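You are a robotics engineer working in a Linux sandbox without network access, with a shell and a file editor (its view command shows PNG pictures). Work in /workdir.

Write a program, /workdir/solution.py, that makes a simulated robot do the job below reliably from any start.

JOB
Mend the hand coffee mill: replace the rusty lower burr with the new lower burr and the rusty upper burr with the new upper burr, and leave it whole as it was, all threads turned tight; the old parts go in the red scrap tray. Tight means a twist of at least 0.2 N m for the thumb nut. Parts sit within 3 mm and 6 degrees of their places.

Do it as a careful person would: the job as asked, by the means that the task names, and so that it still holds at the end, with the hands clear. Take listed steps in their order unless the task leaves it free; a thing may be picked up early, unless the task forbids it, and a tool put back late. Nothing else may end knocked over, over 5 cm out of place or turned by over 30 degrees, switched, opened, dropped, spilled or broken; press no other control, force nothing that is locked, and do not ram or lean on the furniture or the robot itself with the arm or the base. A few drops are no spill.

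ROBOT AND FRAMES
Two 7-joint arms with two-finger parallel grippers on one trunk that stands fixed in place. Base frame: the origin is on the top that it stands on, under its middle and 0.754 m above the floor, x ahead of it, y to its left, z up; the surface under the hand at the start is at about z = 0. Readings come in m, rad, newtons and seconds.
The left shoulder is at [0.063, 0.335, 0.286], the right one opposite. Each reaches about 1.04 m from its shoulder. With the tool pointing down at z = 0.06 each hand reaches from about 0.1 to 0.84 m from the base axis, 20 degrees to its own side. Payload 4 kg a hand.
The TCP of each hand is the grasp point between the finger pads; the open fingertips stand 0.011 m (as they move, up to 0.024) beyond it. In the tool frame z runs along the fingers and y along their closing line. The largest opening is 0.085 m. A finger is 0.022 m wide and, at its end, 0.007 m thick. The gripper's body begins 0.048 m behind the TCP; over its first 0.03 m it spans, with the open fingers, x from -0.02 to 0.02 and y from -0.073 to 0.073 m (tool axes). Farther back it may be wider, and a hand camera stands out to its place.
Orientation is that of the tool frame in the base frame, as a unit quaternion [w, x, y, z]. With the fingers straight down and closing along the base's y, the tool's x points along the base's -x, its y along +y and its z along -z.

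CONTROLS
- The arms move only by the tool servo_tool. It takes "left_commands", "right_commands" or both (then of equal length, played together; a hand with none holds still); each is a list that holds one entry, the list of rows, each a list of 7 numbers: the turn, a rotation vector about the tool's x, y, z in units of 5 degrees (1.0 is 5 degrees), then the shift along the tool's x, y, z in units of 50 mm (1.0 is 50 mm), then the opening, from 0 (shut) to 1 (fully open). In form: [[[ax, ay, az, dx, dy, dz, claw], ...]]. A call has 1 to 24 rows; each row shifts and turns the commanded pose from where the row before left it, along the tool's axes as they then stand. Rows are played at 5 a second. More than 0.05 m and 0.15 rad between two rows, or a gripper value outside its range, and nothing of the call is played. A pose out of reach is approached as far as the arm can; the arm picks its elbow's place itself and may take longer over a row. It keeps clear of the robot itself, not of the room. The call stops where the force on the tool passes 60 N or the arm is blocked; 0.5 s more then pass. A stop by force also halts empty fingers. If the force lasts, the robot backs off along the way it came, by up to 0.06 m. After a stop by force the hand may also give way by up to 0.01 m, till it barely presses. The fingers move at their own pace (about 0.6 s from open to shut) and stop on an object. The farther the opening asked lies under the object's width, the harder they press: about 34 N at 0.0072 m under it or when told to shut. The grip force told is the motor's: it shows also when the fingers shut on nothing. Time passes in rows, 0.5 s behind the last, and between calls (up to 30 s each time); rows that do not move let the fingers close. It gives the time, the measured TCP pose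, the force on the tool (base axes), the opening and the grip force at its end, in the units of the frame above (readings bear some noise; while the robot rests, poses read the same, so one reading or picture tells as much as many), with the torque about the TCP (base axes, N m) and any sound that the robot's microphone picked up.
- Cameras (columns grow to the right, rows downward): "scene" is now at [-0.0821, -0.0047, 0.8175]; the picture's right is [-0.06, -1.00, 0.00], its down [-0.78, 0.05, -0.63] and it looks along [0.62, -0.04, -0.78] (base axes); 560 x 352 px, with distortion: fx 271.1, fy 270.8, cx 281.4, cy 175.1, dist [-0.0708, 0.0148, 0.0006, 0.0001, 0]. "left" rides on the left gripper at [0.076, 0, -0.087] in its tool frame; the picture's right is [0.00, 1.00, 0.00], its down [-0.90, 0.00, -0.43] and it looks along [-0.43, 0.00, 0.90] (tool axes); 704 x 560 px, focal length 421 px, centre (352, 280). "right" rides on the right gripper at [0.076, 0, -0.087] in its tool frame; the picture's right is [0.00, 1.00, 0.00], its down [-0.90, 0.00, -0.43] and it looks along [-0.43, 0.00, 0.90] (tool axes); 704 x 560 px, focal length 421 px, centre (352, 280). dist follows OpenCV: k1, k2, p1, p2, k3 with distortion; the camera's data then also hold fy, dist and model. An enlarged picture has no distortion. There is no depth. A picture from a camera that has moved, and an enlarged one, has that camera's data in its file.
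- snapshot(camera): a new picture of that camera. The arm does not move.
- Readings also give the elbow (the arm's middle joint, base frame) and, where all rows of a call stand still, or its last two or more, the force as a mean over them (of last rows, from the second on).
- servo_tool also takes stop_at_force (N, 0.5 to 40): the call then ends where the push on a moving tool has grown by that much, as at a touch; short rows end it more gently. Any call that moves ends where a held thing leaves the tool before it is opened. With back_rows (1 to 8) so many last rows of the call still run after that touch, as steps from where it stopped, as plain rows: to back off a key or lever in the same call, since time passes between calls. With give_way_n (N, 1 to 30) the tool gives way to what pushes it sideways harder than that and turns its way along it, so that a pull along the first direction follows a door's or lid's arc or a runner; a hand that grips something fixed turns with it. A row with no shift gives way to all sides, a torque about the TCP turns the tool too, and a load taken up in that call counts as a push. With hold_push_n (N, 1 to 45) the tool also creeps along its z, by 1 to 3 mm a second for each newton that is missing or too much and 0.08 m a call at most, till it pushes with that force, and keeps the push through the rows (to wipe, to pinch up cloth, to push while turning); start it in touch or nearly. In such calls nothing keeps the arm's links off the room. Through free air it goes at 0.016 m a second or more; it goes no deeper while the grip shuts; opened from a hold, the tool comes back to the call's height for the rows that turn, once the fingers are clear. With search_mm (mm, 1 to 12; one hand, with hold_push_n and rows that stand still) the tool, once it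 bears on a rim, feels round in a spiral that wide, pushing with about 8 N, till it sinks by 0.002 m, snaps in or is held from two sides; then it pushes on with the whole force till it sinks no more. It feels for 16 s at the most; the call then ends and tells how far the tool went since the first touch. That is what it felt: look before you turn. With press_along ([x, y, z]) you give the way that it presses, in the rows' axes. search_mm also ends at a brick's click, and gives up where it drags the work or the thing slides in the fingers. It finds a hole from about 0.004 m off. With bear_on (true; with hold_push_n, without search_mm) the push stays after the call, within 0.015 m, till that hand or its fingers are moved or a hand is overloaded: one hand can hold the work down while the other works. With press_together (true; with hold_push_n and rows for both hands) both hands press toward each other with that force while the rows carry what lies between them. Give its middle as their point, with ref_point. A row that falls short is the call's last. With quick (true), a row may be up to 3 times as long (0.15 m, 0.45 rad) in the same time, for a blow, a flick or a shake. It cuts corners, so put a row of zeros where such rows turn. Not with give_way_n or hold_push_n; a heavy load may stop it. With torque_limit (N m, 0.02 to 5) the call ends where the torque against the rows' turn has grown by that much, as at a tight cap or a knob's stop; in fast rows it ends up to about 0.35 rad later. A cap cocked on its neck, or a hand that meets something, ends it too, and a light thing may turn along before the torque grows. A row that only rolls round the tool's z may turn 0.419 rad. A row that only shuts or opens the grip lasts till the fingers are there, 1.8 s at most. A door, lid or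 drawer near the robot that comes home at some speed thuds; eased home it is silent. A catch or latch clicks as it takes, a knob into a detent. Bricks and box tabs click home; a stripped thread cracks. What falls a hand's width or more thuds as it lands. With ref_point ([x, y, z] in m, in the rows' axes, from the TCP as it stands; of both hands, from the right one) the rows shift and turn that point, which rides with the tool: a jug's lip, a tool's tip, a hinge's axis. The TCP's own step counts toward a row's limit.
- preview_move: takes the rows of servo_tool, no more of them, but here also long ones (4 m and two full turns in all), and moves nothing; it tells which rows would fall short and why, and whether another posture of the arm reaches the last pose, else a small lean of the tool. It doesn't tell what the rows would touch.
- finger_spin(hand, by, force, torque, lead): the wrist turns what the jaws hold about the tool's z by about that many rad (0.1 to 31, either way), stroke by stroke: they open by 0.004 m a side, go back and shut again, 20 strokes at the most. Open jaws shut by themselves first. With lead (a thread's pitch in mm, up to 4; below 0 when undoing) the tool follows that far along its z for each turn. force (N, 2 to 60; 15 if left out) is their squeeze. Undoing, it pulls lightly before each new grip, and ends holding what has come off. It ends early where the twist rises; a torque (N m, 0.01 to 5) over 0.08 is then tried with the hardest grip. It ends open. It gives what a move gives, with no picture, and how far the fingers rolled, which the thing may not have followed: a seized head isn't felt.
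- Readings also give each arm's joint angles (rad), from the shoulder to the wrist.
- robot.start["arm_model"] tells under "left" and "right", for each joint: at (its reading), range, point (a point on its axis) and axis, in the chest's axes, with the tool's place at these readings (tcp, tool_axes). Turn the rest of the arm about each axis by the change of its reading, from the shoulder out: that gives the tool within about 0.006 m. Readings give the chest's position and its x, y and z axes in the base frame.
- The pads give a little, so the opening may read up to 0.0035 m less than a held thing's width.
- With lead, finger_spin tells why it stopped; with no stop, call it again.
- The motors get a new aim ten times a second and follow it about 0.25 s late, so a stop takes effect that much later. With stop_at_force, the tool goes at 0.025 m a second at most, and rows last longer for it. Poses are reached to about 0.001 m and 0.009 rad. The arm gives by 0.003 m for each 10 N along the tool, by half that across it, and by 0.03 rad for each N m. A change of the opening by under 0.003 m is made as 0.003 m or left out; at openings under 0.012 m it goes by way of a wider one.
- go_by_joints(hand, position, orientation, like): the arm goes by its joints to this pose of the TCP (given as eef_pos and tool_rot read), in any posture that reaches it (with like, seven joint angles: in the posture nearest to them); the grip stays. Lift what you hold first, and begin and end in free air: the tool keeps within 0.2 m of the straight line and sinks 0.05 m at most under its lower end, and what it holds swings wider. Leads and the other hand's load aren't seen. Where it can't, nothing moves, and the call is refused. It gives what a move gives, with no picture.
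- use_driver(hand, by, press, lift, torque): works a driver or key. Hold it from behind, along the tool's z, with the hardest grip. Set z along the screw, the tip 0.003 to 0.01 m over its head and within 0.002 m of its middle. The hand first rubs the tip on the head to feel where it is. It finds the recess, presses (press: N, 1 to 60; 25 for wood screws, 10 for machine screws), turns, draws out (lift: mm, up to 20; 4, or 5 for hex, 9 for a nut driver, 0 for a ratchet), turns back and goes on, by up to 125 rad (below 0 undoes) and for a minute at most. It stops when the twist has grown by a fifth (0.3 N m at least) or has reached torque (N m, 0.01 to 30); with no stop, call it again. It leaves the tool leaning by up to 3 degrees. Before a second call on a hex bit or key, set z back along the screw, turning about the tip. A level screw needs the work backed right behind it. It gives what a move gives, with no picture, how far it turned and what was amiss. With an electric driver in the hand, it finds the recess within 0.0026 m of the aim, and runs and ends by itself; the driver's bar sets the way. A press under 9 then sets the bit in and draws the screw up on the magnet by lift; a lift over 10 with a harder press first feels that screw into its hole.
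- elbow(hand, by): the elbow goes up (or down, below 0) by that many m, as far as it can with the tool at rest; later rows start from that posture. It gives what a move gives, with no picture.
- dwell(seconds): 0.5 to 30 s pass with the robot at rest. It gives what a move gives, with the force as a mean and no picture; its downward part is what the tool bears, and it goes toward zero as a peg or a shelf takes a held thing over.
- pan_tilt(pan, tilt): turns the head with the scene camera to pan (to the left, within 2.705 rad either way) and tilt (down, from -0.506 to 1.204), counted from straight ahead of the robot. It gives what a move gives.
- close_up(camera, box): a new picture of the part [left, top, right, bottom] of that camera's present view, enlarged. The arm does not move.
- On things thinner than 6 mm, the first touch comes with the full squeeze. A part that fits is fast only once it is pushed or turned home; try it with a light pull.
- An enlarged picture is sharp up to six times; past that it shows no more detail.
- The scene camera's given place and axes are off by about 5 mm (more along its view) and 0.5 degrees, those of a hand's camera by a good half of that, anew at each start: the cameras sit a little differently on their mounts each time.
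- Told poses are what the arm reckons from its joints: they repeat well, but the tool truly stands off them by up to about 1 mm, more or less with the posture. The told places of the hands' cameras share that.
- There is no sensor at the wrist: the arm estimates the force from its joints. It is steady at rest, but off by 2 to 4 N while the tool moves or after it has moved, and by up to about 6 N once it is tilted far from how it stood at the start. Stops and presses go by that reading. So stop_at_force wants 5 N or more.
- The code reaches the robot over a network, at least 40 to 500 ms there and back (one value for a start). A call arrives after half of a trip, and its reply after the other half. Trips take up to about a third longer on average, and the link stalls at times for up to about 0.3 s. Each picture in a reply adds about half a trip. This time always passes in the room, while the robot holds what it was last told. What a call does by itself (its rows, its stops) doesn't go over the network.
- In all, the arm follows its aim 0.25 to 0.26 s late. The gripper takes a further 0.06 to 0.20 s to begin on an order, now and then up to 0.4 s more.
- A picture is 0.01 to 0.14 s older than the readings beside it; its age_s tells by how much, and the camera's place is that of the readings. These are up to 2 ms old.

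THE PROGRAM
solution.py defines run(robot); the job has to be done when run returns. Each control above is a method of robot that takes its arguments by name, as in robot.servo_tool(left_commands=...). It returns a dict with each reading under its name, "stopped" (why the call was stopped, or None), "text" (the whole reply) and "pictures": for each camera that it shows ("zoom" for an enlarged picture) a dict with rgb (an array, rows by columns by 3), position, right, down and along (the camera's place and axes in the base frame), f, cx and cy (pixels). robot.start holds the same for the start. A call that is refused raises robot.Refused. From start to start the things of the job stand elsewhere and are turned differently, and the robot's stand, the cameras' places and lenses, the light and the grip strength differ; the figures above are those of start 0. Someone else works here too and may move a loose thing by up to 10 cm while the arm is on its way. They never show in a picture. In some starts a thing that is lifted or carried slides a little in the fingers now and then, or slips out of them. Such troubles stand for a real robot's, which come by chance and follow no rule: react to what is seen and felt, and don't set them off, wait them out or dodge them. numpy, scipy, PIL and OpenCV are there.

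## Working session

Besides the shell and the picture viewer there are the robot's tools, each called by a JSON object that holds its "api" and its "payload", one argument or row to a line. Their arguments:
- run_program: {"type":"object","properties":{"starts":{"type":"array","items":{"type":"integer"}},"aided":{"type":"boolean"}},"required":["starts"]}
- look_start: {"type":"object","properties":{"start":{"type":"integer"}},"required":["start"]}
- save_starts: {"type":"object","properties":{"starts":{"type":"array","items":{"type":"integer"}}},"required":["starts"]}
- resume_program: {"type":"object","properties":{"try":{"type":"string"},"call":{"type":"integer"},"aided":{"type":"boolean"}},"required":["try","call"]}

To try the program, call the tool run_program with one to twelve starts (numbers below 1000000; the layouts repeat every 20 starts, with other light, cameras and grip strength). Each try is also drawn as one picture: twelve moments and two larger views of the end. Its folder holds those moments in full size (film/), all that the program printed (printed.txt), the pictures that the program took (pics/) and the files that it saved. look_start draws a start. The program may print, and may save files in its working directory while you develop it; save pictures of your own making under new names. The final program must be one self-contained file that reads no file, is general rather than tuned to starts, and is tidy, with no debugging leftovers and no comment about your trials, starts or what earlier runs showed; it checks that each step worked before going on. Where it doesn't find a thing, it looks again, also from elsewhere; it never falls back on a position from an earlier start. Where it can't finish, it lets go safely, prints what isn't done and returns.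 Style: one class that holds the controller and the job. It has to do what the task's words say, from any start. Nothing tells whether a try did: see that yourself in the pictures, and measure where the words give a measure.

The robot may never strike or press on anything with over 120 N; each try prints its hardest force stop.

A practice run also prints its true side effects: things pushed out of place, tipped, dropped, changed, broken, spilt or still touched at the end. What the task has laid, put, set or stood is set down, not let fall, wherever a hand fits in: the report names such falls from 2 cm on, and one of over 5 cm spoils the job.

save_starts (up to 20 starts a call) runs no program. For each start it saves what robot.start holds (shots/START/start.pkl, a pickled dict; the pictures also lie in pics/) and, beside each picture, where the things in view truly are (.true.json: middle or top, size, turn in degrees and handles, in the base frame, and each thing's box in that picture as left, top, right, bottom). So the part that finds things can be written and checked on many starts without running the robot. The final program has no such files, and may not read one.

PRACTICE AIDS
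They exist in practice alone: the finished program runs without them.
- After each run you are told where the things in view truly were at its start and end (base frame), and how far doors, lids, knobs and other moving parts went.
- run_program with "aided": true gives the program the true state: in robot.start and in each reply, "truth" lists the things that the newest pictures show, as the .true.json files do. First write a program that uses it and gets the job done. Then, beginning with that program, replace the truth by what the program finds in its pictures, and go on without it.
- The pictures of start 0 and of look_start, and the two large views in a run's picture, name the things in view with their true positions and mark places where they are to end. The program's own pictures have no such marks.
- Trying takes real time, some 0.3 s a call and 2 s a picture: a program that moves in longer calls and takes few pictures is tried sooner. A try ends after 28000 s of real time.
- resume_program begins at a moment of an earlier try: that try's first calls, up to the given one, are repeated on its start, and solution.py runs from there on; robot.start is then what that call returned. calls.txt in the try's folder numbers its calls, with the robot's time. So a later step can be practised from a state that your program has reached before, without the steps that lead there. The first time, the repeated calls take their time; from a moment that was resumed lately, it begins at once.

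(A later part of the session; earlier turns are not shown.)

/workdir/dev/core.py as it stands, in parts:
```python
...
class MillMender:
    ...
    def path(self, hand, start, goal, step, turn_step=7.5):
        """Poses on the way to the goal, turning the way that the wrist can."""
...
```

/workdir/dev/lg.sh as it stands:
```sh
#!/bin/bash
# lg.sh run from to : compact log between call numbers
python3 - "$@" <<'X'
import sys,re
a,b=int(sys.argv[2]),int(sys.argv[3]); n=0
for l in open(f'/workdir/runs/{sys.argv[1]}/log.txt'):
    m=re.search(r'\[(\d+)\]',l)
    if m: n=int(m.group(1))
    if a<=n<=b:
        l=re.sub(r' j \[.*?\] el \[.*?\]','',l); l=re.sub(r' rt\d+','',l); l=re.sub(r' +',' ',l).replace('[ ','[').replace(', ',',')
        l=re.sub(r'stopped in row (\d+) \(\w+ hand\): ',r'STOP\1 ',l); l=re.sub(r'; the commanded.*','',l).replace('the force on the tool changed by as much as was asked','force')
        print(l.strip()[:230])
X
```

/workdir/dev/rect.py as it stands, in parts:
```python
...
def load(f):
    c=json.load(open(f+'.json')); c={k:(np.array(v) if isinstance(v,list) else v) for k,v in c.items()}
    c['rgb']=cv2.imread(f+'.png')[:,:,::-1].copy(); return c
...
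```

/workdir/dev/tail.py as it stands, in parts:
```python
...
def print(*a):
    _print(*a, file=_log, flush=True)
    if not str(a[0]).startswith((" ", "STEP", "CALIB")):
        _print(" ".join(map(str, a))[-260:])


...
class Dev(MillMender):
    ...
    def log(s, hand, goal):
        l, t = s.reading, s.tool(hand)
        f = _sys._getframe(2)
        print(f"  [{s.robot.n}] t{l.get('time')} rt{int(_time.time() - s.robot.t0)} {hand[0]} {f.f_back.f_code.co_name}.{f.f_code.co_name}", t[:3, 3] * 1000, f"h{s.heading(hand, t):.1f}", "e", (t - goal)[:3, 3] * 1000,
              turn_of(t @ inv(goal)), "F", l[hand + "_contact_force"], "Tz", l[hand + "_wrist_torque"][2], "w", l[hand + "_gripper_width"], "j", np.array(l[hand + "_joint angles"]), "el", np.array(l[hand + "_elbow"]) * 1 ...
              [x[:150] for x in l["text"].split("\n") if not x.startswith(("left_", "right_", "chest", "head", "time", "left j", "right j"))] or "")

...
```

```bash
cd /workdir && dev/lg.sh 012_start0 192 360
```

```text
FIT [192] rusty lower burr sup 0.93 col 0.00 teeth 0.1146 [545.9 304.2 15.7] lean 0.0 yaw -89.3 moved [0.7 -1.4 -0.5] TRUE [0.547,0.305,0.023] [0.016,0.029] yaw 91.0 tilt 0
STEP ('right','new lower burr','mill') call 192 cpu 7
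[193] t474.6 l travel.move [545.1 310.6 309.9] h-89.9 e [-0.1 -1.5 -0.1] [0.1 0.1 0.1] F [-1.4,0.6,-1.9] Tz 0.17 w 0.0744
[194] t477.0 l stand_by.travel [449.5 369.8 360.1] h-59.9 e [-0.5 -0.2 0.1] [0.1 -0.1 0.1] F [-1.0,0.0,-0.7] Tz 0.0 w 0.0744
[195] t479.6 r find.travel [484.6 -180.9 310.3] h95.2 e [0. 0.3 0.3] [-0.1 0.3 0.2] F [-0.8,-1.6,-4.7] Tz -0.11 w 0.036
[196] t481.6 r travel.move [485.1 -180.7 95. ] h95.1 e [0.5 0.5 0.1] [0.2 0.2 0.1] F [0.5,-2.1,-3.8] Tz -0.01 w 0.074
FIT [197] new lower burr sup 0.87 col 1.00 teeth 0.0375 [485.3 -174.4 11. ] lean 0.0 yaw -0.0 moved [1.3 0.4 -1. ] TRUE [0.486,-0.175,0.019] [0.012,0.025] yaw 176.0 tilt 0
[198] t483.7 r travel.move [486.1 -180.6 79. ] h95.1 e [0.2 0.3 0. ] [0.1 0.1 0.1] F [-0.1,-0.9,-2.8] Tz 0.04 w 0.074
[199] t487.8 r close_in.feel [486.2 -180.4 34.6] h95.0 e [0.3 0.5 0.6] [-0. 0.2 0. ] F [-0.7,-1.4,-3.7] Tz -0.02 w 0.074
[200] t489.9 r grip.fingers [486.2 -180.4 34.6] h95.0 e [0.3 0.5 0.6] [-0. 0.2 0. ] F [0.2,-2.4,-2.9] Tz 0.04 w 0.0555
[201] t492.1 r lift.feel [485.7 -180.2 64.4] h95.0 e [-0.2 0.7 0.4] [-0. 0.2 0. ] F [0.2,-1.6,-7.6] Tz -0.13 w 0.0555
[202] t494.8 r travel.move [485.6 -180.9 310.7] h95.1 e [-0.3 -0. 0.7] [-0.1 0.3 0.1] F [-1.1,-1.8,-8.0] Tz -0.34 w 0.0555
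[203] t497.5 r find.travel [453. -117.8 309.8] h69.9 e [-0.3 0.2 -0.2] [0.1 0. -0.1] F [2.1,-2.1,-7.5] Tz 0.26 w 0.0555
FIT [204] base sup 0.70 col 0.95 [503.4 19.9 10.8] lean 0.1 yaw 0.0 moved [0.2 0.7 -1.2] TRUE [0.507,0.02,0.131] [0.012,0.25] yaw 90.0 tilt 0
FIT [205] new lower burr sup 0.96 col 1.00 teeth 0.0500 [455.2 -112.2 287.7] lean 0.5 yaw 69.9 moved [0.2 -0.2 1.5] TRUE [0.456,-0.112,0.294] [0.287,0.301] yaw 151.0 tilt 0
[206] t500.9 r travel.move [501.6 14.9 310.1] h70.1 e [0.3 0.4 0.1] [-0.1 0. 0.1] F [0.6,-2.7,-7.7] Tz 0.15 w 0.0548
[207] t502.2 r travel.move [501.3 14.2 283.4] h70.1 e [-0. -0.3 -0.7] [-0.2 0.1 0.1] F [1.1,-1.2,-7.3] Tz 0.17 w 0.0548
[210] t515.7 r lower.feel [502.3 15.5 139.6] h70.1 e [1. 1. 3.8] [0.1 0. 0.1] F [1.3,-1.4,-3.0] Tz 0.04 w 0.054
[211] t518.1 r let_go.fingers [502.3 15.5 139.5] h70.0 e [1. 1. 3.7] [-0.1 0.1 -0. ] F [0.5,-1.0,-5.8] Tz 0.06 w 0.0748
[212] t520.6 r travel.move [501.6 14.5 310.2] h69.9 e [0.4 0.7 0.2] [0.1 0. -0.1] F [1.4,-2.0,-5.6] Tz 0.24 w 0.0748
FIT [213] new lower burr sup 0.82 col 1.00 teeth 0.0366 [503.5 19.9 116.3] lean 0.0 yaw 70.1 moved [0.1 -0. 0.3] TRUE [0.505,0.02,0.123] [0.116,0.129] yaw 159.0 tilt 0
STEP ('right','new upper burr','mill') call 213 cpu 7
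[214] t524.3 r find.travel [541.3 -256.4 309.4] h69.9 e [0.2 -0.7 -0.6] [-0.3 -0. -0.1] F [1.7,0.0,-5.7] Tz 0.08 w 0.0748
[215] t527.1 r travel.move [541.2 -255.3 95.1] h70.0 e [0.1 0.4 0.1] [-0.1 0.1 -0. ] F [0.4,-0.9,-5.8] Tz -0.01 w 0.0748
FIT [216] new upper burr sup 0.83 col 1.00 teeth 0.0025 [544.2 -249.6 12.4] lean 0.1 yaw -0.0 moved [0.9 -0. 0.4] TRUE [0.545,-0.25,0.023] [0.012,0.034] yaw 90.0 tilt 0
[217] t529.1 r travel.move [542.1 -255.6 80. ] h70.1 e [0.1 0.1 -0.4] [0. 0.1 0.1] F [1.9,-1.0,-5.4] Tz 0.3 w 0.0748
[218] t533.3 r close_in.feel [542.3 -255.5 36.4] h69.9 e [0.3 0.2 1. ] [0.1 0.1 -0.1] F [2.3,-2.8,-4.7] Tz 0.45 w 0.0748
[219] t535.3 r grip.fingers [542.3 -255.2 35.4] h70.0 e [0.3 0.5 -0. ] [-0.1 0.1 -0. ] F [1.8,-0.9,-5.2] Tz 0.3 w 0.0555
[220] t537.5 r lift.feel [542.5 -255.9 66.1] h69.9 e [0.5 -0.2 0.7] [0. 0.1 -0.1] F [1.1,-2.4,-10.0] Tz 0.11 w 0.0555
[221] t540.3 r travel.move [542. -255.2 310.6] h70.0 e [0. 0.5 0.6] [-0.1 0.2 0. ] F [1.0,-2.6,-8.7] Tz 0.08 w 0.0555
[222] t542.5 r travel.move [453.6 -116.4 310.5] h69.9 e [-0. 0.8 0.5] [-0.1 0.1 -0.1] F [1.8,-2.0,-8.6] Tz 0.22 w 0.0555
FIT [223] base sup 0.69 col 0.91 [503.3 19.9 10.9] lean 0.1 yaw 0.0 moved [-0.3 -0. -1.1] TRUE [0.507,0.02,0.131] [0.012,0.25] yaw 90.0 tilt 0
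FIT [224] new upper burr sup 0.89 col 1.00 teeth 0.0027 [456.2 -110.8 287.8] lean 0.3 yaw 69.9 moved [0.6 0.1 0.3] TRUE [0.457,-0.111,0.298] [0.287,0.309] yaw 90.0 tilt 0
[225] t546.0 r travel.move [501.3 15.1 309.6] h70.0 e [0.6 0.6 -0.4] [0.2 0. -0. ] F [1.3,-3.1,-7.7] Tz 0.17 w 0.0555
[226] t547.3 r travel.move [500.9 14.3 284.6] h70.1 e [0.2 -0.2 -0.1] [0.3 0.1 0.1] F [0.4,-2.4,-8.0] Tz 0.11 w 0.0555
[229] t560.0 r lower.feel [501.8 15. 152.5] h69.9 e [1.1 0.5 3.7] [0.1 -0. -0.1] F [3.2,-5.3,-1.5] Tz 0.27 w 0.0555
[230] t562.0 r let_go.fingers [501.7 15.1 152.8] h69.9 e [1. 0.6 4. ] [0.1 -0. -0.1] F [0.9,-2.6,-6.1] Tz 0.1 w 0.074
[231] t564.7 r travel.move [501.2 15.9 310.2] h70.0 e [0.2 2.1 0.2] [-0.2 0.2 0. ] F [0.9,-2.1,-6.7] Tz 0.1 w 0.074
FIT [232] new upper burr sup 0.73 col 1.00 teeth 0.0029 [503.6 20.5 129.5] lean 0.0 yaw 69.9 moved [0.3 0.6 0.5] TRUE [0.505,0.021,0.14] [0.129,0.151] yaw 90.0 tilt 0
STEP ('left','housing','mill') call 232 cpu 8
[233] t569.0 r stand_by.travel [450.4 -370.5 359.8] h59.8 e [0.4 -0.5 -0.2] [0. -0.3 -0.2] F [2.1,0.3,-3.8] Tz 0.09 w 0.074
[234] t572.2 l find.travel [424.6 304.4 309.2] h-89.8 e [0.3 0.1 -0.8] [0.3 0. 0.2] F [-0.5,1.7,-0.9] Tz -0.02 w 0.0744
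[235] t574.7 l travel.move [423.9 303.8 147.5] h-89.9 e [-0.4 -0.5 0. ] [0.1 0. 0.1] F [-1.5,0.7,-1.9] Tz 0.2 w 0.0744
FIT [236] housing sup 0.86 col 0.92 [424.2 298. 11.2] lean 0.1 yaw -89.9 moved [0. 0.2 -0.8] TRUE [0.425,0.298,0.047] [0.012,0.082] yaw 90.0 tilt 0
[237] t576.7 l travel.move [424.3 304.2 133.3] h-90.0 e [-0. -0.2 0.6] [0.1 0. 0. ] F [-2.1,-0.4,-0.3] Tz 0.22 w 0.0744
[238] t580.9 l close_in.feel [424.8 303.4 88.8] h-90.0 e [0.5 -1. 1.1] [0.1 0. 0. ] F [-1.1,1.3,-1.2] Tz 0.09 w 0.0744
[239] t582.9 l grip.fingers [424.6 303.7 89. ] h-90.0 e [0.3 -0.7 1.3] [0. -0. -0.] F [-1.2,1.0,-0.9] Tz 0.07 w 0.054
[240] t585.1 l lift.feel [423.9 303.6 118.5] h-90.0 e [-0.4 -0.8 0.8] [0.2 0. 0. ] F [-2.0,-0.6,-4.1] Tz 0.04 w 0.054
[241] t587.8 l travel.move [424.4 304. 352.7] h-90.0 e [0.1 -0.4 0.7] [0. -0. -0.] F [-2.5,0.6,-5.6] Tz 0.26 w 0.054
[242] t589.9 l travel.move [503.5 165.1 352.1] h-90.1 e [-0.1 -1.2 0.1] [0.1 0.1 -0.1] F [-1.4,-0.1,-4.4] Tz 0.2 w 0.054
FIT [243] base sup 0.62 col 0.67 [504.2 19. 11.1] lean 0.0 yaw 0.0 moved [0.6 -1.6 -0.9] TRUE [0.507,0.02,0.131] [0.012,0.25] yaw 90.0 tilt 0
FIT [244] housing sup 0.86 col 0.89 [503.1 160.3 274.3] lean 0.3 yaw -90.1 moved [-0.2 0.8 0. ] TRUE [0.504,0.161,0.31] [0.275,0.345] yaw 90.0 tilt 0
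[245] t593.4 l travel.move [504.7 23.5 353.1] h-90.0 e [0.4 -0.4 0.4] [0.2 0.2 0. ] F [-0.9,1.0,-5.3] Tz -0.01 w 0.054
[246] t594.6 l travel.move [504.6 24.1 339.8] h-90.0 e [0.3 0.2 0. ] [0. 0.2 0. ] F [-3.1,2.1,-5.3] Tz 0.34 w 0.054
[249] t608.6 l lower.feel [504.8 22.1 182. ] h-89.9 e [0.5 -1.8 3.3] [0.1 0.3 0.1] F [-1.9,1.8,-3.3] Tz 0.26 w 0.054 ["STOP6 force
[250] t610.0 l let_go.fingers [504.8 21.9 182.3] h-90.0 e [0.5 -2. 0.3] [0.2 0.2 0. ] F [-1.4,0.8,-0.4] Tz 0.17 w 0.0765
[251] t611.8 l travel.move [504.1 23.1 310.2] h-89.9 e [-0.1 -2.4 0.2] [0.1 0.1 0.1] F [-1.4,0.1,-1.4] Tz 0.1 w 0.0765
FIT [252] housing sup 0.78 col 0.75 [503.9 18.1 103.5] lean 0.1 yaw -89.9 moved [-0.3 -0.9 -0.5] TRUE [0.505,0.019,0.139] [0.104,0.174] yaw 91.0 tilt 0
STEP ('left','hopper','mill') call 252 cpu 9
[254] t617.4 l find.travel [381.5 189.1 310.4] h-90.2 e [-0. 0. 0.4] [-0. -0.1 -0.2] F [-1.1,0.3,0.1] Tz 0.01 w 0.0765
[255] t619.1 l travel.move [381. 189.1 137. ] h-90.0 e [-0.5 0. -0.2] [0.1 0.3 -0. ] F [-0.9,-0.1,1.9] Tz 0.05 w 0.0164
FIT [256] hopper sup 0.89 col 0.82 [424.3 189.1 12.3] lean 0.1 yaw -90.0 moved [-0.1 0.1 0.3] TRUE [0.425,0.189,0.039] [0.012,0.066] yaw 90.0 tilt 0
[257] t621.2 l travel.move [381.6 189. 122.7] h-89.9 e [0.1 -0.2 0.5] [-0. 0.3 0.1] F [-1.2,0.1,1.9] Tz 0.04 w 0.0164
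[258] t625.4 l close_in.feel [382. 189.1 77.4] h-90.0 e [0.5 -0.1 0.2] [0.1 0.2 -0. ] F [0.2,0.3,2.2] Tz 0.06 w 0.0164
[259] t627.0 l grip.fingers [382. 189.2 77.6] h-89.9 e [0.5 -0. 0.4] [-0. 0.3 0.1] F [-0.3,0.5,2.2] Tz 0.06 w 0.0044
[260] t629.1 l lift.feel [381.6 189.4 107.1] h-89.9 e [0.1 0.2 -0.1] [-0. 0.3 0.1] F [-0.2,1.1,-1.7] Tz -0.16 w 0.0044
[261] t632.4 l travel.move [381.3 189.5 339.8] h-90.0 e [-0.2 0.3 -0.9] [-0. -0.1 0. ] F [-1.3,1.0,-1.6] Tz -0.02 w 0.0044
[262] t634.7 l travel.move [461.1 57.5 339.9] h-90.0 e [0. -0.6 -0.8] [-0.1 -0.1 -0. ] F [-0.3,0.6,0.6] Tz 0.0 w 0.0044
FIT [263] housing sup 0.87 col 0.50 [504.4 18.1 103.6] lean 0.2 yaw -89.9 moved [0.5 0.1 -0.4] TRUE [0.505,0.019,0.139] [0.104,0.174] yaw 91.0 tilt 0
FIT [264] hopper sup 0.92 col 0.77 [503.7 57.8 274.8] lean 0.2 yaw -90.0 moved [-0.2 0.4 0.2] TRUE [0.505,0.058,0.302] [0.275,0.329] yaw 89.0 tilt 0
[265] t638.3 l travel.move [461.5 17.4 340.9] h-90.0 e [-0.2 -0.2 0.1] [-0.2 0. 0. ] F [-1.1,1.0,-0.3] Tz 0.02 w 0.0044
[266] t640.2 l travel.move [461.6 17.4 327.3] h-90.0 e [-0.1 -0.2 0.3] [-0.2 0. 0. ] F [-0.5,0.9,-1.9] Tz 0.06 w 0.0044
[268] t650.9 l lower.feel [461.9 17.6 229.3] h-90.0 e [0.2 0. 3.5] [-0.2 -0.2 -0. ] F [-0.7,1.6,1.2] Tz 0.23 w 0.0044 ["STOP18 force
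[269] t652.3 l let_go.fingers [461.9 17.6 229.3] h-90.0 e [0.2 0. 0. ] [-0.2 -0.2 -0. ] F [-0.6,1.3,1.1] Tz 0.22 w 0.0159
[270] t653.6 l travel.move [461.9 18.2 309.7] h-90.0 e [0.3 0.1 -0.3] [-0.2 -0.2 -0. ] F [-0.2,1.1,-0.6] Tz -0.07 w 0.0159
FIT [271] hopper sup 0.90 col 0.88 [504.3 17.4 164. ] lean 0.0 yaw -90.0 moved [-0.1 -0.7 0. ] TRUE [0.505,0.018,0.191] [0.164,0.218] yaw 89.0 tilt 0
STEP ('right','crank','mill') call 271 cpu 9
[272] t658.2 l stand_by.travel [450.1 369.7 359.8] h-60.2 e [0.1 -0.3 -0.2] [-0.2 0.3 -0.2] F [-2.3,0.9,-0.4] Tz 0.08 w 0.0159
[276] t673.6 r find.travel [405.5 -238.1 309.9] h-89.8 e [0.2 0.6 -0.1] [-0. 0.1 -0.1] F [-0.1,-0.9,1.6] Tz -0.01 w 0.074
[277] t676.4 r travel.move [406.8 -239.2 97.7] h-89.8 e [1.5 -0.5 0. ] [-0. 0.1 -0.1] F [-0.1,0.7,-0.2] Tz -0.01 w 0.036
FIT [278] crank sup 0.83 col 1.00 [405.3 -259.4 11.3] lean 0.0 yaw -89.7 moved [-0.1 0.3 -0.7] TRUE [0.406,-0.216,0.033] [0.009,0.057] yaw 90.0 tilt 2
[279] t679.0 r travel.move [405.1 -238.3 83.2] h-89.8 e [-0.1 0.1 0.5] [-0. 0.1 -0.1] F [1.0,0.8,0.8] Tz 0.04 w 0.036
[280] t683.2 r close_in.feel [404.8 -238.6 37.2] h-89.8 e [-0.4 -0.2 -0.5] [-0. 0.1 -0.1] F [-0.2,0.4,1.2] Tz 0.1 w 0.036
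[281] t684.7 r grip.fingers [405.1 -238.5 37.5] h-89.8 e [-0.1 -0.1 -0.2] [0. 0.2 -0.1] F [0.1,0.4,1.3] Tz 0.09 w 0.014
[282] t686.9 r lift.feel [404.9 -239. 68.2] h-89.8 e [-0.3 -0.6 0.5] [-0. 0.1 -0.1] F [0.9,0.3,-1.7] Tz 0.02 w 0.014
[283] t690.4 r travel.move [404.8 -238.5 309.7] h-89.8 e [-0.4 -0.1 -0.3] [-0. 0.1 -0.1] F [0.6,0.1,-1.3] Tz -0.04 w 0.014
[284] t693.5 r travel.move [504.6 38. 308.5] h-90.2 e [0.3 0.6 -1.5] [-0.1 0.2 0.1] F [-1.3,-0.5,-1.7] Tz 0.04 w 0.014
FIT [285] hopper sup 0.82 col 0.97 [504.1 18.2 163.9] lean 0.0 yaw -90.0 moved [-0.2 0.8 -0.1] TRUE [0.505,0.018,0.191] [0.164,0.218] yaw 89.0 tilt 0
FIT [286] crank sup 0.74 col 1.00 [504.1 18. 281.1] lean 1.3 yaw -90.2 moved [-0.4 0. -0.4] TRUE [0.505,0.06,0.305] [0.283,0.327] yaw 90.0 tilt 0
[287] t696.2 r travel.move [504.1 37.8 288.3] h-90.0 e [-0.3 -0.1 -1.3] [-0.1 0. 0.2] F [1.2,0.1,-1.9] Tz 0.03 w 0.014
[288] t699.0 r lower.feel [504.1 37.7 276. ] h-90.0 e [-0.3 -0.2 26.1] [-0.2 0.1 0.2] F [-0.4,-0.8,1.1] Tz 0.06 w 0.014 ["STOP9 force
[289] t706.3 r put.thread_on [503.9 40.7 249.3] h-90.2 e [-0.5 2.8 -26.7] [-0.6 -0.2 0.1] F [1.3,0.2,1.1] Tz 0.11 w 0.014 ['the right tool went since the first touch: [-0.0001,0.0031,-0.0264]','STOP3 it sank and bears again,or is 
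[290] t707.5 r lower.feel [503.9 40.7 249.3] h-90.2 e [0. 0. 0.9] [0. -0. 0.] F [1.2,-0.2,0.9] Tz 0.11 w 0.014
[291] t708.8 r let_go.fingers [503.7 40.8 248. ] h-90.2 e [-0.2 0.1 -0.4] [0. -0. 0.] F [0.3,0.7,0.4] Tz 0.11 w 0.036
[292] t710.3 r travel.move [503.2 38.9 311. ] h-90.1 e [-0.9 -0.3 0.5] [0.3 -0. 0.1] F [1.4,-0.3,-1.3] Tz -0.06 w 0.036
FIT [293] crank sup 0.74 col 0.94 [504. 20.3 224.5] lean 0.0 yaw -90.1 moved [-0.1 2.1 0.5] TRUE [0.505,0.064,0.244] [0.22,0.269] yaw 90.0 tilt 3
STEP ('right','thumb nut','mill') call 293 cpu 9
[294] t720.7 r find.travel [384.3 -91.4 309.5] h69.8 e [0.4 0.1 -0.5] [-0.2 -0. -0.2] F [1.0,0.0,-0.7] Tz -0.12 w 0.036
[295] t722.9 r travel.move [383.4 -91.3 98.1] h69.8 e [-0.5 0.2 -1. ] [-0.2 0.1 -0.2] F [0.9,0.2,-0.1] Tz -0.02 w 0.042
FIT [296] thumb nut sup 0.74 col 1.00 [383.6 -91.2 11.6] lean 0.0 yaw 70.0 moved [-0.3 0.3 -0.4] TRUE [0.385,-0.091,0.021] [0.012,0.03] yaw 31.0 tilt 0
[297] t724.9 r travel.move [383.6 -91.2 82.9] h69.8 e [0. 0. -1.2] [-0.2 0.1 -0.2] F [0.0,-0.7,0.6] Tz 0.01 w 0.042
[298] t729.0 r close_in.feel [383.6 -91.4 38.6] h69.8 e [0. -0.2 -0.5] [-0.2 -0. -0.2] F [0.9,-0.1,0.0] Tz 0.0 w 0.042
[299] t731.1 r grip.fingers [383.4 -91.5 38.4] h69.8 e [-0.2 -0.3 -0.7] [-0.2 0.1 -0.2] F [0.8,0.0,0.2] Tz 0.0 w 0.0276
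[300] t733.3 r lift.feel [383.7 -91.4 68.9] h69.8 e [0.1 -0.2 -0.2] [-0.2 -0. -0.2] F [-0.3,0.0,-2.5] Tz -0.1 w 0.0276
[301] t736.0 r travel.move [383.2 -91.3 310.4] h69.8 e [-0.4 -0.1 0.4] [-0.2 -0. -0.2] F [-0.7,0.6,-1.6] Tz -0.07 w 0.0276
[302] t739.0 r travel.move [503.6 17.5 310.1] h69.8 e [-0.4 -0.4 0.1] [-0.2 0.1 -0.2] F [0.3,-0.2,-1.4] Tz 0.02 w 0.0276
FIT [303] hopper sup 0.81 col 0.90 [504. 18.6 163.9] lean 0.0 yaw -90.0 moved [-0. 0.4 -0.1] TRUE [0.505,0.018,0.191] [0.164,0.218] yaw 89.0 tilt 0
FIT [304] thumb nut sup 0.75 col 1.00 [503.3 16.8 282.6] lean 0.7 yaw 69.8 moved [-0.4 -0.9 -0.8] TRUE [0.505,0.017,0.293] [0.284,0.302] yaw 31.0 tilt 0
[305] t741.8 r travel.move [504. 18.6 289.8] h69.8 e [-0.2 -0.4 0.3] [-0.1 0. -0.2] F [-1.1,0.8,-0.9] Tz 0.08 w 0.0276
[306] t745.3 r lower.feel [503.8 19.8 268.9] h69.8 e [-0.4 0.8 1.6] [-0.1 -0.1 -0.2] F [-1.9,2.0,2.0] Tz 0.02 w 0.0276
[307] t746.7 r let_go.fingers [504.2 19.1 267.5] h69.8 e [0. 0.1 0.2] [-0.1 -0.1 -0.2] F [0.1,-0.3,0.1] Tz -0.01 w 0.042
[308] t748.2 r travel.move [504.2 18. 331.2] h69.8 e [0.2 -0.6 0.7] [-0.1 -0.1 -0.2] F [0.0,0.5,-0.4] Tz -0.02 w 0.042
FIT [309] thumb nut sup 0.75 col 1.00 [503.8 20.6 242.7] lean 0.0 yaw 69.8 moved [-0.2 2. -0.3] TRUE [0.505,0.02,0.252] [0.243,0.261] yaw 31.0 tilt 0
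[310] t750.1 r travel.move [504.4 18.5 316.2] h69.9 e [0.4 -0.1 0.7] [-0.3 -0. -0.1] F [-0.5,0.3,0.3] Tz 0.0 w 0.042
[311] t754.3 r close_in.feel [504.6 18.4 270.8] h69.8 e [0.6 -0.2 0.3] [-0.3 -0. -0.2] F [0.5,-1.1,0.9] Tz 0.16 w 0.042
[312] t755.4 r stroke.fingers [504.6 18.4 271. ] h69.8 e [0.6 -0.2 0.5] [-0.3 -0. -0.2] F [0.5,-1.1,1.0] Tz 0.17 w 0.042
[313] t758.1 r stroke.roll [503.9 18.7 270.5] h190.3 e [-0.1 0.1 0. ] [0. 0. 0.3] F [-0.5,0.2,-0.3] Tz 0.05 w 0.042
[314] t759.7 r grip.fingers [503.4 20.3 270.7] h190.2 e [-0.6 1.7 0.2] [0.2 0. 0.2] F [0.3,2.7,1.5] Tz 0.06 w 0.0276
[315] t765.3 r stroke.roll [503.9 19.8 269.2] h-110.2 e [-0.1 1.2 -0.3] [0.2 -0. -0.2] F [1.1,3.6,0.1] Tz -0.02 w 0.0276
[316] t766.9 r stroke.fingers [503.9 18.7 269.3] h-110.2 e [-0.1 0.1 -0.2] [0.1 0.1 -0.2] F [0.1,2.1,0.1] Tz 0.0 w 0.042
[317] t772.6 r stroke.roll [504.4 18.3 269.1] h189.9 e [0.4 -0.3 -0.4] [0.2 0. -0.1] F [0.4,1.3,0.1] Tz 0.04 w 0.042
[318] t774.0 r grip.fingers [504. 20.3 269.4] h189.9 e [-0. 1.7 -0.1] [0.4 -0.1 -0.1] F [0.4,2.8,-0.2] Tz 0.04 w 0.0276
[319] t779.5 r stroke.roll [504.1 20.1 267.6] h-109.7 e [0.1 1.5 -0.8] [0.3 0. 0.3] F [0.9,1.5,1.3] Tz 0.01 w 0.0276
[320] t780.9 r stroke.fingers [504.2 18.6 268. ] h-109.8 e [0.2 -0. -0.4] [0.3 0. 0.2] F [-0.2,0.7,-0.1] Tz -0.04 w 0.042
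[321] t786.6 r stroke.roll [504.6 18.6 268.2] h190.1 e [0.6 -0. -0.2] [0.2 0. 0.1] F [-0.1,0.1,-0.9] Tz 0.09 w 0.042
[322] t788.6 r grip.fingers [503.8 20.2 268.5] h190.0 e [-0.2 1.6 0.1] [0.5 0. -0. ] F [1.6,1.2,0.0] Tz 0.07 w 0.0276
[323] t794.2 r stroke.roll [504. 20.3 266.7] h-109.9 e [-0. 1.7 -0.7] [0.4 0. 0. ] F [2.1,1.5,0.1] Tz 0.04 w 0.0276
[324] t795.7 r stroke.fingers [503.9 19.1 267. ] h-110.0 e [-0.1 0.5 -0.4] [-0.2 0. 0. ] F [-0.6,0.7,0.3] Tz 0.02 w 0.042
[325] t801.3 r stroke.roll [504.1 18.3 266.6] h190.0 e [0.1 -0.3 -0.8] [0.2 -0.1 -0. ] F [0.5,0.7,-0.2] Tz 0.1 w 0.042
[326] t802.9 r grip.fingers [503.7 20.1 267.1] h189.9 e [-0.3 1.5 -0.3] [0.4 -0.1 -0.1] F [0.9,1.8,0.3] Tz 0.03 w 0.0276
[327] t808.4 r stroke.roll [503.9 20. 265.3] h-110.2 e [-0.1 1.4 -1. ] [0.2 -0.1 -0.2] F [2.0,3.5,1.1] Tz 0.1 w 0.0276
[328] t809.8 r stroke.fingers [503.9 19. 265.1] h-110.2 e [-0.1 0.4 -1.2] [-0.1 -0.1 -0.2] F [-1.1,0.6,-0.2] Tz 0.11 w 0.0416
[329] t816.1 r stroke.roll [504.4 20.1 265.5] h190.0 e [0.4 1.5 -0.8] [0.2 0. -0. ] F [0.2,0.6,-0.7] Tz -0.01 w 0.0416
[330] t818.2 r grip.fingers [504.3 20.3 265.4] h190.0 e [0.3 1.7 -0.9] [0.2 0. -0. ] F [1.9,3.0,-0.7] Tz -0.01 w 0.0276
[331] t823.1 r stroke.roll [503.7 20.3 264.4] h-4.4 e [-0.3 1.7 -0.9] [-0.1 -0.1 105.6] F [-0.6,2.1,-0.7] Tz -0.13 w 0.0276 ['STOP10 the torque grew by the amount asked
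[332] t824.3 r twist.roll [503.7 20.3 264.4] h-4.7 e [0. 0. 0.] [-0. 0. 1.2] F [-0.5,0.1,-0.5] Tz 0.29 w 0.0276
[333] dwell F [-0.6,0.0,-0.7] T [-0.07,-0.01,0.22]
[334] t826.9 r twist.roll [503.7 20.3 264.4] h-6.1 e [0. 0. 0.] [-0. -0.1 1.3] F [1.1,-0.2,-1.2] Tz 0.28 w 0.0276
[335] dwell F [1.0,-0.1,-1.1] T [-0.1,0.27,0.2]
[336] t829.6 r twist.roll [503.7 20.3 264.4] h-7.6 e [0. 0. 0.] [-0. -0.1 1.3] F [-0.4,0.7,0.4] Tz 0.31 w 0.0276
[337] dwell F [-0.5,0.9,0.4] T [-0.2,0.05,0.17]
[338] t832.2 r twist.roll [503.7 20.3 264.4] h-8.9 e [0. 0. 0.] [-0. -0.1 1.4] F [-0.1,0.6,1.1] Tz 0.36 w 0.0276
[339] dwell F [-0.3,0.8,1.5] T [-0.29,0.05,0.22]
[340] t834.8 r twist.roll [503.7 20.3 264.4] h-10.3 e [0. 0. 0.] [-0. -0.1 1.5] F [0.5,-0.4,0.7] Tz 0.32 w 0.0276
[341] dwell F [0.5,-0.4,0.7] T [-0.08,0.16,0.21]
[342] t837.5 r twist.roll [503.7 20.3 264.4] h-11.9 e [0. 0. 0.] [-0. 0. 1.4] F [0.8,0.0,-1.3] Tz 0.35 w 0.0276
[343] dwell F [0.9,0.5,-1.5] T [-0.14,0.22,0.19]
[344] t840.1 r twist.roll [503.6 20.3 264.4] h-13.4 e [-0.1 0. 0. ] [-0.1 0. 1.4] F [-0.5,0.0,-1.7] Tz 0.39 w 0.0276
[345] dwell F [-0.3,0.5,-1.8] T [-0.06,0.0,0.15]
[346] t842.7 r twist.roll [503.6 20.3 264.4] h-14.7 e [-0.1 0. 0. ] [-0. 0. 1.7] F [0.9,0.2,-0.8] Tz 0.41 w 0.0276
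[347] dwell F [1.5,0.7,-0.8] T [-0.13,0.27,0.23]
[348] t845.6 r twist.fingers [503.6 20.3 264.3] h-15.7 e [-0.1 0. -0.1] [-0.1 0.1 -1. ] F [0.8,0.6,-0.8] Tz 0.01 w 0.0423
[349] dwell F [0.7,0.6,-0.8] T [-0.19,0.19,0.01]
[350] t848.2 r stroke.fingers [503.6 20.3 264.3] h-15.7 e [-0.1 0. -0.1] [-0.1 0.1 -1. ] F [0.8,0.7,-0.8] Tz 0.01 w 0.0423
[351] t852.4 r stroke.roll [503.5 19.9 264.1] h188.9 e [-0.2 -0.4 -0.3] [-0.1 -0.2 -1.1] F [-0.6,-0.6,-0.5] Tz 0.12 w 0.0423
[352] t854.2 r grip.fingers [503.4 20.2 264.2] h188.8 e [-0.3 -0.1 -0.2] [-0.1 -0.1 -1.2] F [-0.4,-0.4,-0.4] Tz 0.13 w 0.0276
[353] t855.5 r stroke.roll [503.2 20.2 264.2] h186.5 e [-0.5 -0.1 0.8] [0. -0.1 -63.5] F [0.5,0.2,0.2] Tz -0.02 w 0.0276 ['STOP2 the torque grew by the amount asked
[354] t856.7 r twist.roll [503.2 20. 264.2] h186.2 e [0. -0.2 0. ] [-0. 0.1 1.2] F [0.7,-0.2,-0.1] Tz 0.54 w 0.0276
[355] dwell F [0.7,-0.4,0.8] T [-0.07,0.18,0.29]
[356] t859.3 r twist.roll [503.2 20. 264.2] h184.7 e [0. -0.2 0. ] [-0. 0.2 1.2] F [0.4,-0.2,0.4] Tz 0.45 w 0.0276
[357] dwell F [0.1,-0.2,0.5] T [0.03,0.02,0.26]
[358] t861.9 r twist.roll [503.1 20. 264.2] h183.2 e [-0.1 -0.2 0. ] [-0.1 0. 1.2] F [0.9,-0.5,-0.4] Tz 0.44 w 0.0276
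[359] dwell F [0.9,0.3,-0.3] T [-0.09,0.09,0.08]
[360] t864.6 r twist.roll [503.1 20. 264.2] h181.8 e [-0.1 -0.2 0. ] [-0.1 0.1 1.3] F [0.1,-0.3,0.0] Tz 0.36 w 0.0276
```

View /workdir/runs/012_start0/film.png

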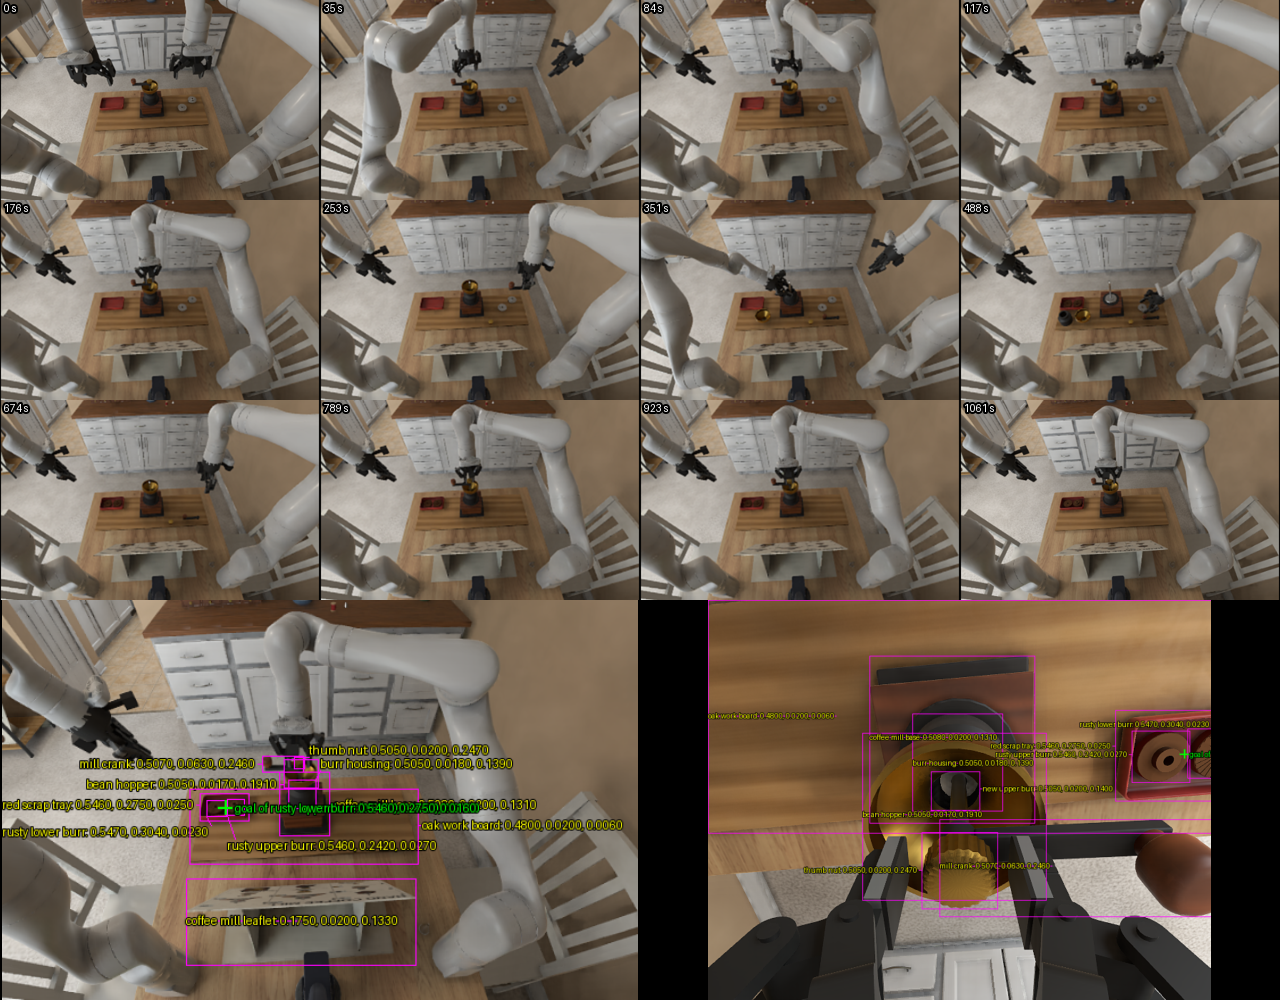

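```bash
cd /workdir && python3 - <<'X'
import pickle,sys
sys.path.insert(0,'dev')
for r in ('012_start0','012_start1','012_start14','012_start19'):
    V,F,S=pickle.load(open(f'runs/{r}/log.pkl','rb'))
    print(r)
    last=None
    for n in sorted(V):
        t=V[n]['truth']
        row=[(k[:12],t[k]['centre'],t[k].get('yaw')) for k in ('burr housing','bean hopper','new upper burr','new lower burr','coffee mill base') if k in t and t[k]['centre'][2]>0.1 and t[k]['centre'][2]<0.2]
        if row and n>190 and row!=last: print(n,row)
        last=row
    print(V[max(V)]['truth'].get('bean hopper'))
X
cat dev/off.py; tail -5 runs/012_start0/calls.txt
```

```text
012_start0
192 [('coffee mill ', [0.507, 0.02, 0.131], 90.0)]
213 [('new lower bu', [0.505, 0.02, 0.123], 159.0), ('coffee mill ', [0.507, 0.02, 0.131], 90.0)]
232 [('new upper bu', [0.505, 0.021, 0.14], 90.0), ('new lower bu', [0.505, 0.02, 0.123], 159.0), ('coffee mill ', [0.507, 0.02, 0.131], 90.0)]
252 [('burr housing', [0.505, 0.019, 0.139], 91.0), ('new upper bu', [0.505, 0.021, 0.14], 90.0), ('new lower bu', [0.505, 0.02, 0.123], 159.0), ('coffee mill ', [0.507, 0.02, 0.131], 90.0)]
271 [('burr housing', [0.505, 0.019, 0.139], 91.0), ('bean hopper', [0.505, 0.018, 0.191], 89.0), ('new upper bu', [0.505, 0.021, 0.14], 90.0), ('new lower bu', [0.505, 0.02, 0.123], 159.0), ('coffee mill ', [0.507, 0.02, 0.131], 90.0)]
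309 [('burr housing', [0.505, 0.019, 0.139], 91.0), ('bean hopper', [0.505, 0.018, 0.191], 89.0), ('new upper bu', [0.505, 0.021, 0.14], 90.0), ('new lower bu', [0.505, 0.02, 0.123], 159.0), ('coffee mill ', [0.508, 0.02, 0.131], 90.0)]
{'name': 'bean hopper', 'centre': [0.505, 0.018, 0.191], 'size': [0.09, 0.09, 0.054], 'yaw': 89.0, 'tilt': 0, 'foot_top_z': [0.164, 0.218]}
012_start1
192 [('coffee mill ', [0.558, -0.03, 0.131], 90.0)]
214 [('new lower bu', [0.555, -0.03, 0.123], -78.0), ('coffee mill ', [0.558, -0.03, 0.131], 90.0)]
232 [('new upper bu', [0.555, -0.029, 0.14], 90.0), ('new lower bu', [0.555, -0.03, 0.123], -78.0), ('coffee mill ', [0.558, -0.03, 0.131], 90.0)]
252 [('burr housing', [0.556, -0.031, 0.139], 90.0), ('new upper bu', [0.555, -0.029, 0.14], 90.0), ('new lower bu', [0.555, -0.03, 0.123], -78.0), ('coffee mill ', [0.558, -0.03, 0.131], 90.0)]
271 [('burr housing', [0.556, -0.031, 0.139], 90.0), ('bean hopper', [0.556, -0.032, 0.191], 90.0), ('new upper bu', [0.555, -0.029, 0.14], 90.0), ('new lower bu', [0.555, -0.03, 0.123], -78.0), ('coffee mill ', [0.558, -0.03, 0.131], 90.0)]
{'name': 'bean hopper', 'centre': [0.556, -0.032, 0.191], 'size': [0.09, 0.09, 0.054], 'yaw': 90.0, 'tilt': 0, 'foot_top_z': [0.164, 0.218]}
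012_start14
194 [('coffee mill ', [0.508, 0.02, 0.131], 90.0)]
217 [('new lower bu', [0.506, 0.02, 0.123], 113.0), ('coffee mill ', [0.508, 0.02, 0.131], 90.0)]
236 [('new upper bu', [0.505, 0.02, 0.14], 90.0), ('new lower bu', [0.506, 0.02, 0.123], 113.0), ('coffee mill ', [0.508, 0.02, 0.131], 90.0)]
256 [('burr housing', [0.506, 0.019, 0.139], 91.0), ('new upper bu', [0.505, 0.02, 0.14], 90.0), ('new lower bu', [0.506, 0.02, 0.123], 113.0), ('coffee mill ', [0.508, 0.02, 0.131], 90.0)]
275 [('burr housing', [0.506, 0.019, 0.139], 91.0), ('bean hopper', [0.507, 0.019, 0.191], 91.0), ('new upper bu', [0.505, 0.02, 0.14], 90.0), ('new lower bu', [0.506, 0.02, 0.123], 113.0), ('coffee mill ', [0.508, 0.02, 0.131], 90.0)]
{'name': 'bean hopper', 'centre': [0.507, 0.019, 0.191], 'size': [0.09, 0.09, 0.054], 'yaw': 91.0, 'tilt': 0, 'foot_top_z': [0.164, 0.218]}
012_start19
191 [('coffee mill ', [0.508, 0.02, 0.131], 90.0)]
212 [('new lower bu', [0.506, 0.02, 0.123], -57.0), ('coffee mill ', [0.508, 0.02, 0.131], 90.0)]
231 [('new upper bu', [0.505, 0.02, 0.14], 89.0), ('new lower bu', [0.506, 0.02, 0.123], -57.0), ('coffee mill ', [0.508, 0.02, 0.131], 90.0)]
251 [('burr housing', [0.506, 0.018, 0.139], 90.0), ('new upper bu', [0.505, 0.02, 0.14], 89.0), ('new lower bu', [0.506, 0.02, 0.123], -57.0), ('coffee mill ', [0.508, 0.02, 0.131], 90.0)]
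270 [('burr housing', [0.506, 0.018, 0.139], 90.0), ('bean hopper', [0.506, 0.017, 0.191], 90.0), ('new upper bu', [0.505, 0.02, 0.14], 89.0), ('new lower bu', [0.506, 0.02, 0.123], -57.0), ('coffee mill ', [0.508, 0.02, 0.131], 90.0)]
310 [('burr housing', [0.506, 0.018, 0.139], 90.0), ('bean hopper', [0.507, 0.017, 0.191], 90.0), ('new upper bu', [0.506, 0.02, 0.14], 89.0), ('new lower bu', [0.506, 0.02, 0.123], -57.0), ('coffee mill ', [0.508, 0.02, 0.131], 90.0)]
{'name': 'bean hopper', 'centre': [0.507, 0.017, 0.191], 'size': [0.09, 0.09, 0.054], 'yaw': 90.0, 'tilt': 0, 'foot_top_z': [0.164, 0.218]}
import sys,json,pickle,time
sys.path.insert(0,'/workdir/dev')
from core import *
import core
from rect import load
np.set_printoptions(precision=2,suppress=True,linewidth=200)
class Fake:
    start=pickle.load(open('/workdir/shots/0/start.pkl','rb'))
    class Refused(Exception): pass
m=MillMender(Fake())
MOUNT={}
for h in SIDE:
    v=m.view_of(h,Fake.start['pictures'][h]); MOUNT[h]=inv(v.tool)@v.told
def V(f,h,w=0.085):
    c=load(f) if isinstance(f,str) else f
    v=m.view_of(h,c); v.tool=v.told@inv(MOUNT[h]); v.opening=w; v.rgb=c['rgb']; return v
def draw(v,items,txt=''):
    im=(255*(v.rgb/255)**0.7).astype(np.uint8)[:,:,::-1].copy()
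    for kind,pose in items:
        P=apply(pose,kind.edges[:,0]); F=kind.edges[:,2]@pose[:3,:3].T
        ok=m.in_sight(v,P)&(((m.camera(v)[:3,3]-P)*F).sum(1)>0.005)
        for p in m.project(v,P[ok]): cv2.circle(im,(int(p[0]*8),int(p[1]*8)),14,(0,255,0),-1,cv2.LINE_AA,3)
    cv2.putText(im,txt,(5,25),0,0.8,(0,0,255),2)
    return im
def sheet(ims,n,sc,out='/tmp/a.png'):
    ims=[cv2.resize(i,(int(704*sc),int(560*sc)),interpolation=cv2.INTER_AREA) for i in ims]
    ims+=[ims[0]*0]*(-len(ims)%n)
    cv2.imwrite(out,np.vstack([np.hstack(ims[i:i+n]) for i in range(0,len(ims),n)]))
import glob,os
class Run:
    def __init__(s,d):
        s.d='/workdir/runs/'+d; s.views,s.fits,s.states=pickle.load(open(s.d+'/log.pkl','rb'))
        fs=sorted(f[:-4] for f in glob.glob(s.d+'/pics/*.png') if not os.path.basename(f).startswith('000'))
        s.file=dict(zip(sorted(k for k in s.views if k),fs))
    def view(s,n):
        c=load(s.file[n]); v=m.view_of('left',c); vars(v).update(s.views[n]); v.rgb=c['rgb']
        f=[f for f in s.fits if max(f[0])>=n]; m.camera_error=dict((f[0] if f else s.fits[-1])[7])
        return v
    def show(s,ns,n=5,sc=0.55):
        ims=[]
        for k in ns:
            v=s.view(k); F=[f for f in s.fits if f[0]==[k]]
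            if F:
                f=max(F,key=lambda f:f[6])
                if f[8]: v.load=None
                ims.append(draw(v,[(SHAPES.get(f[1],CRANK),f[5])],f'{k} {f[1]} {f[6]:.2f}'))
            else: ims.append(draw(v,[],str(k)))
        sheet(ims,n,sc); return ims
499 1054.7 s dwell
500 1055.8 s servo_tool
501 1057.3 s dwell
502 1058.8 s servo_tool
503 1060.3 s dwell
```

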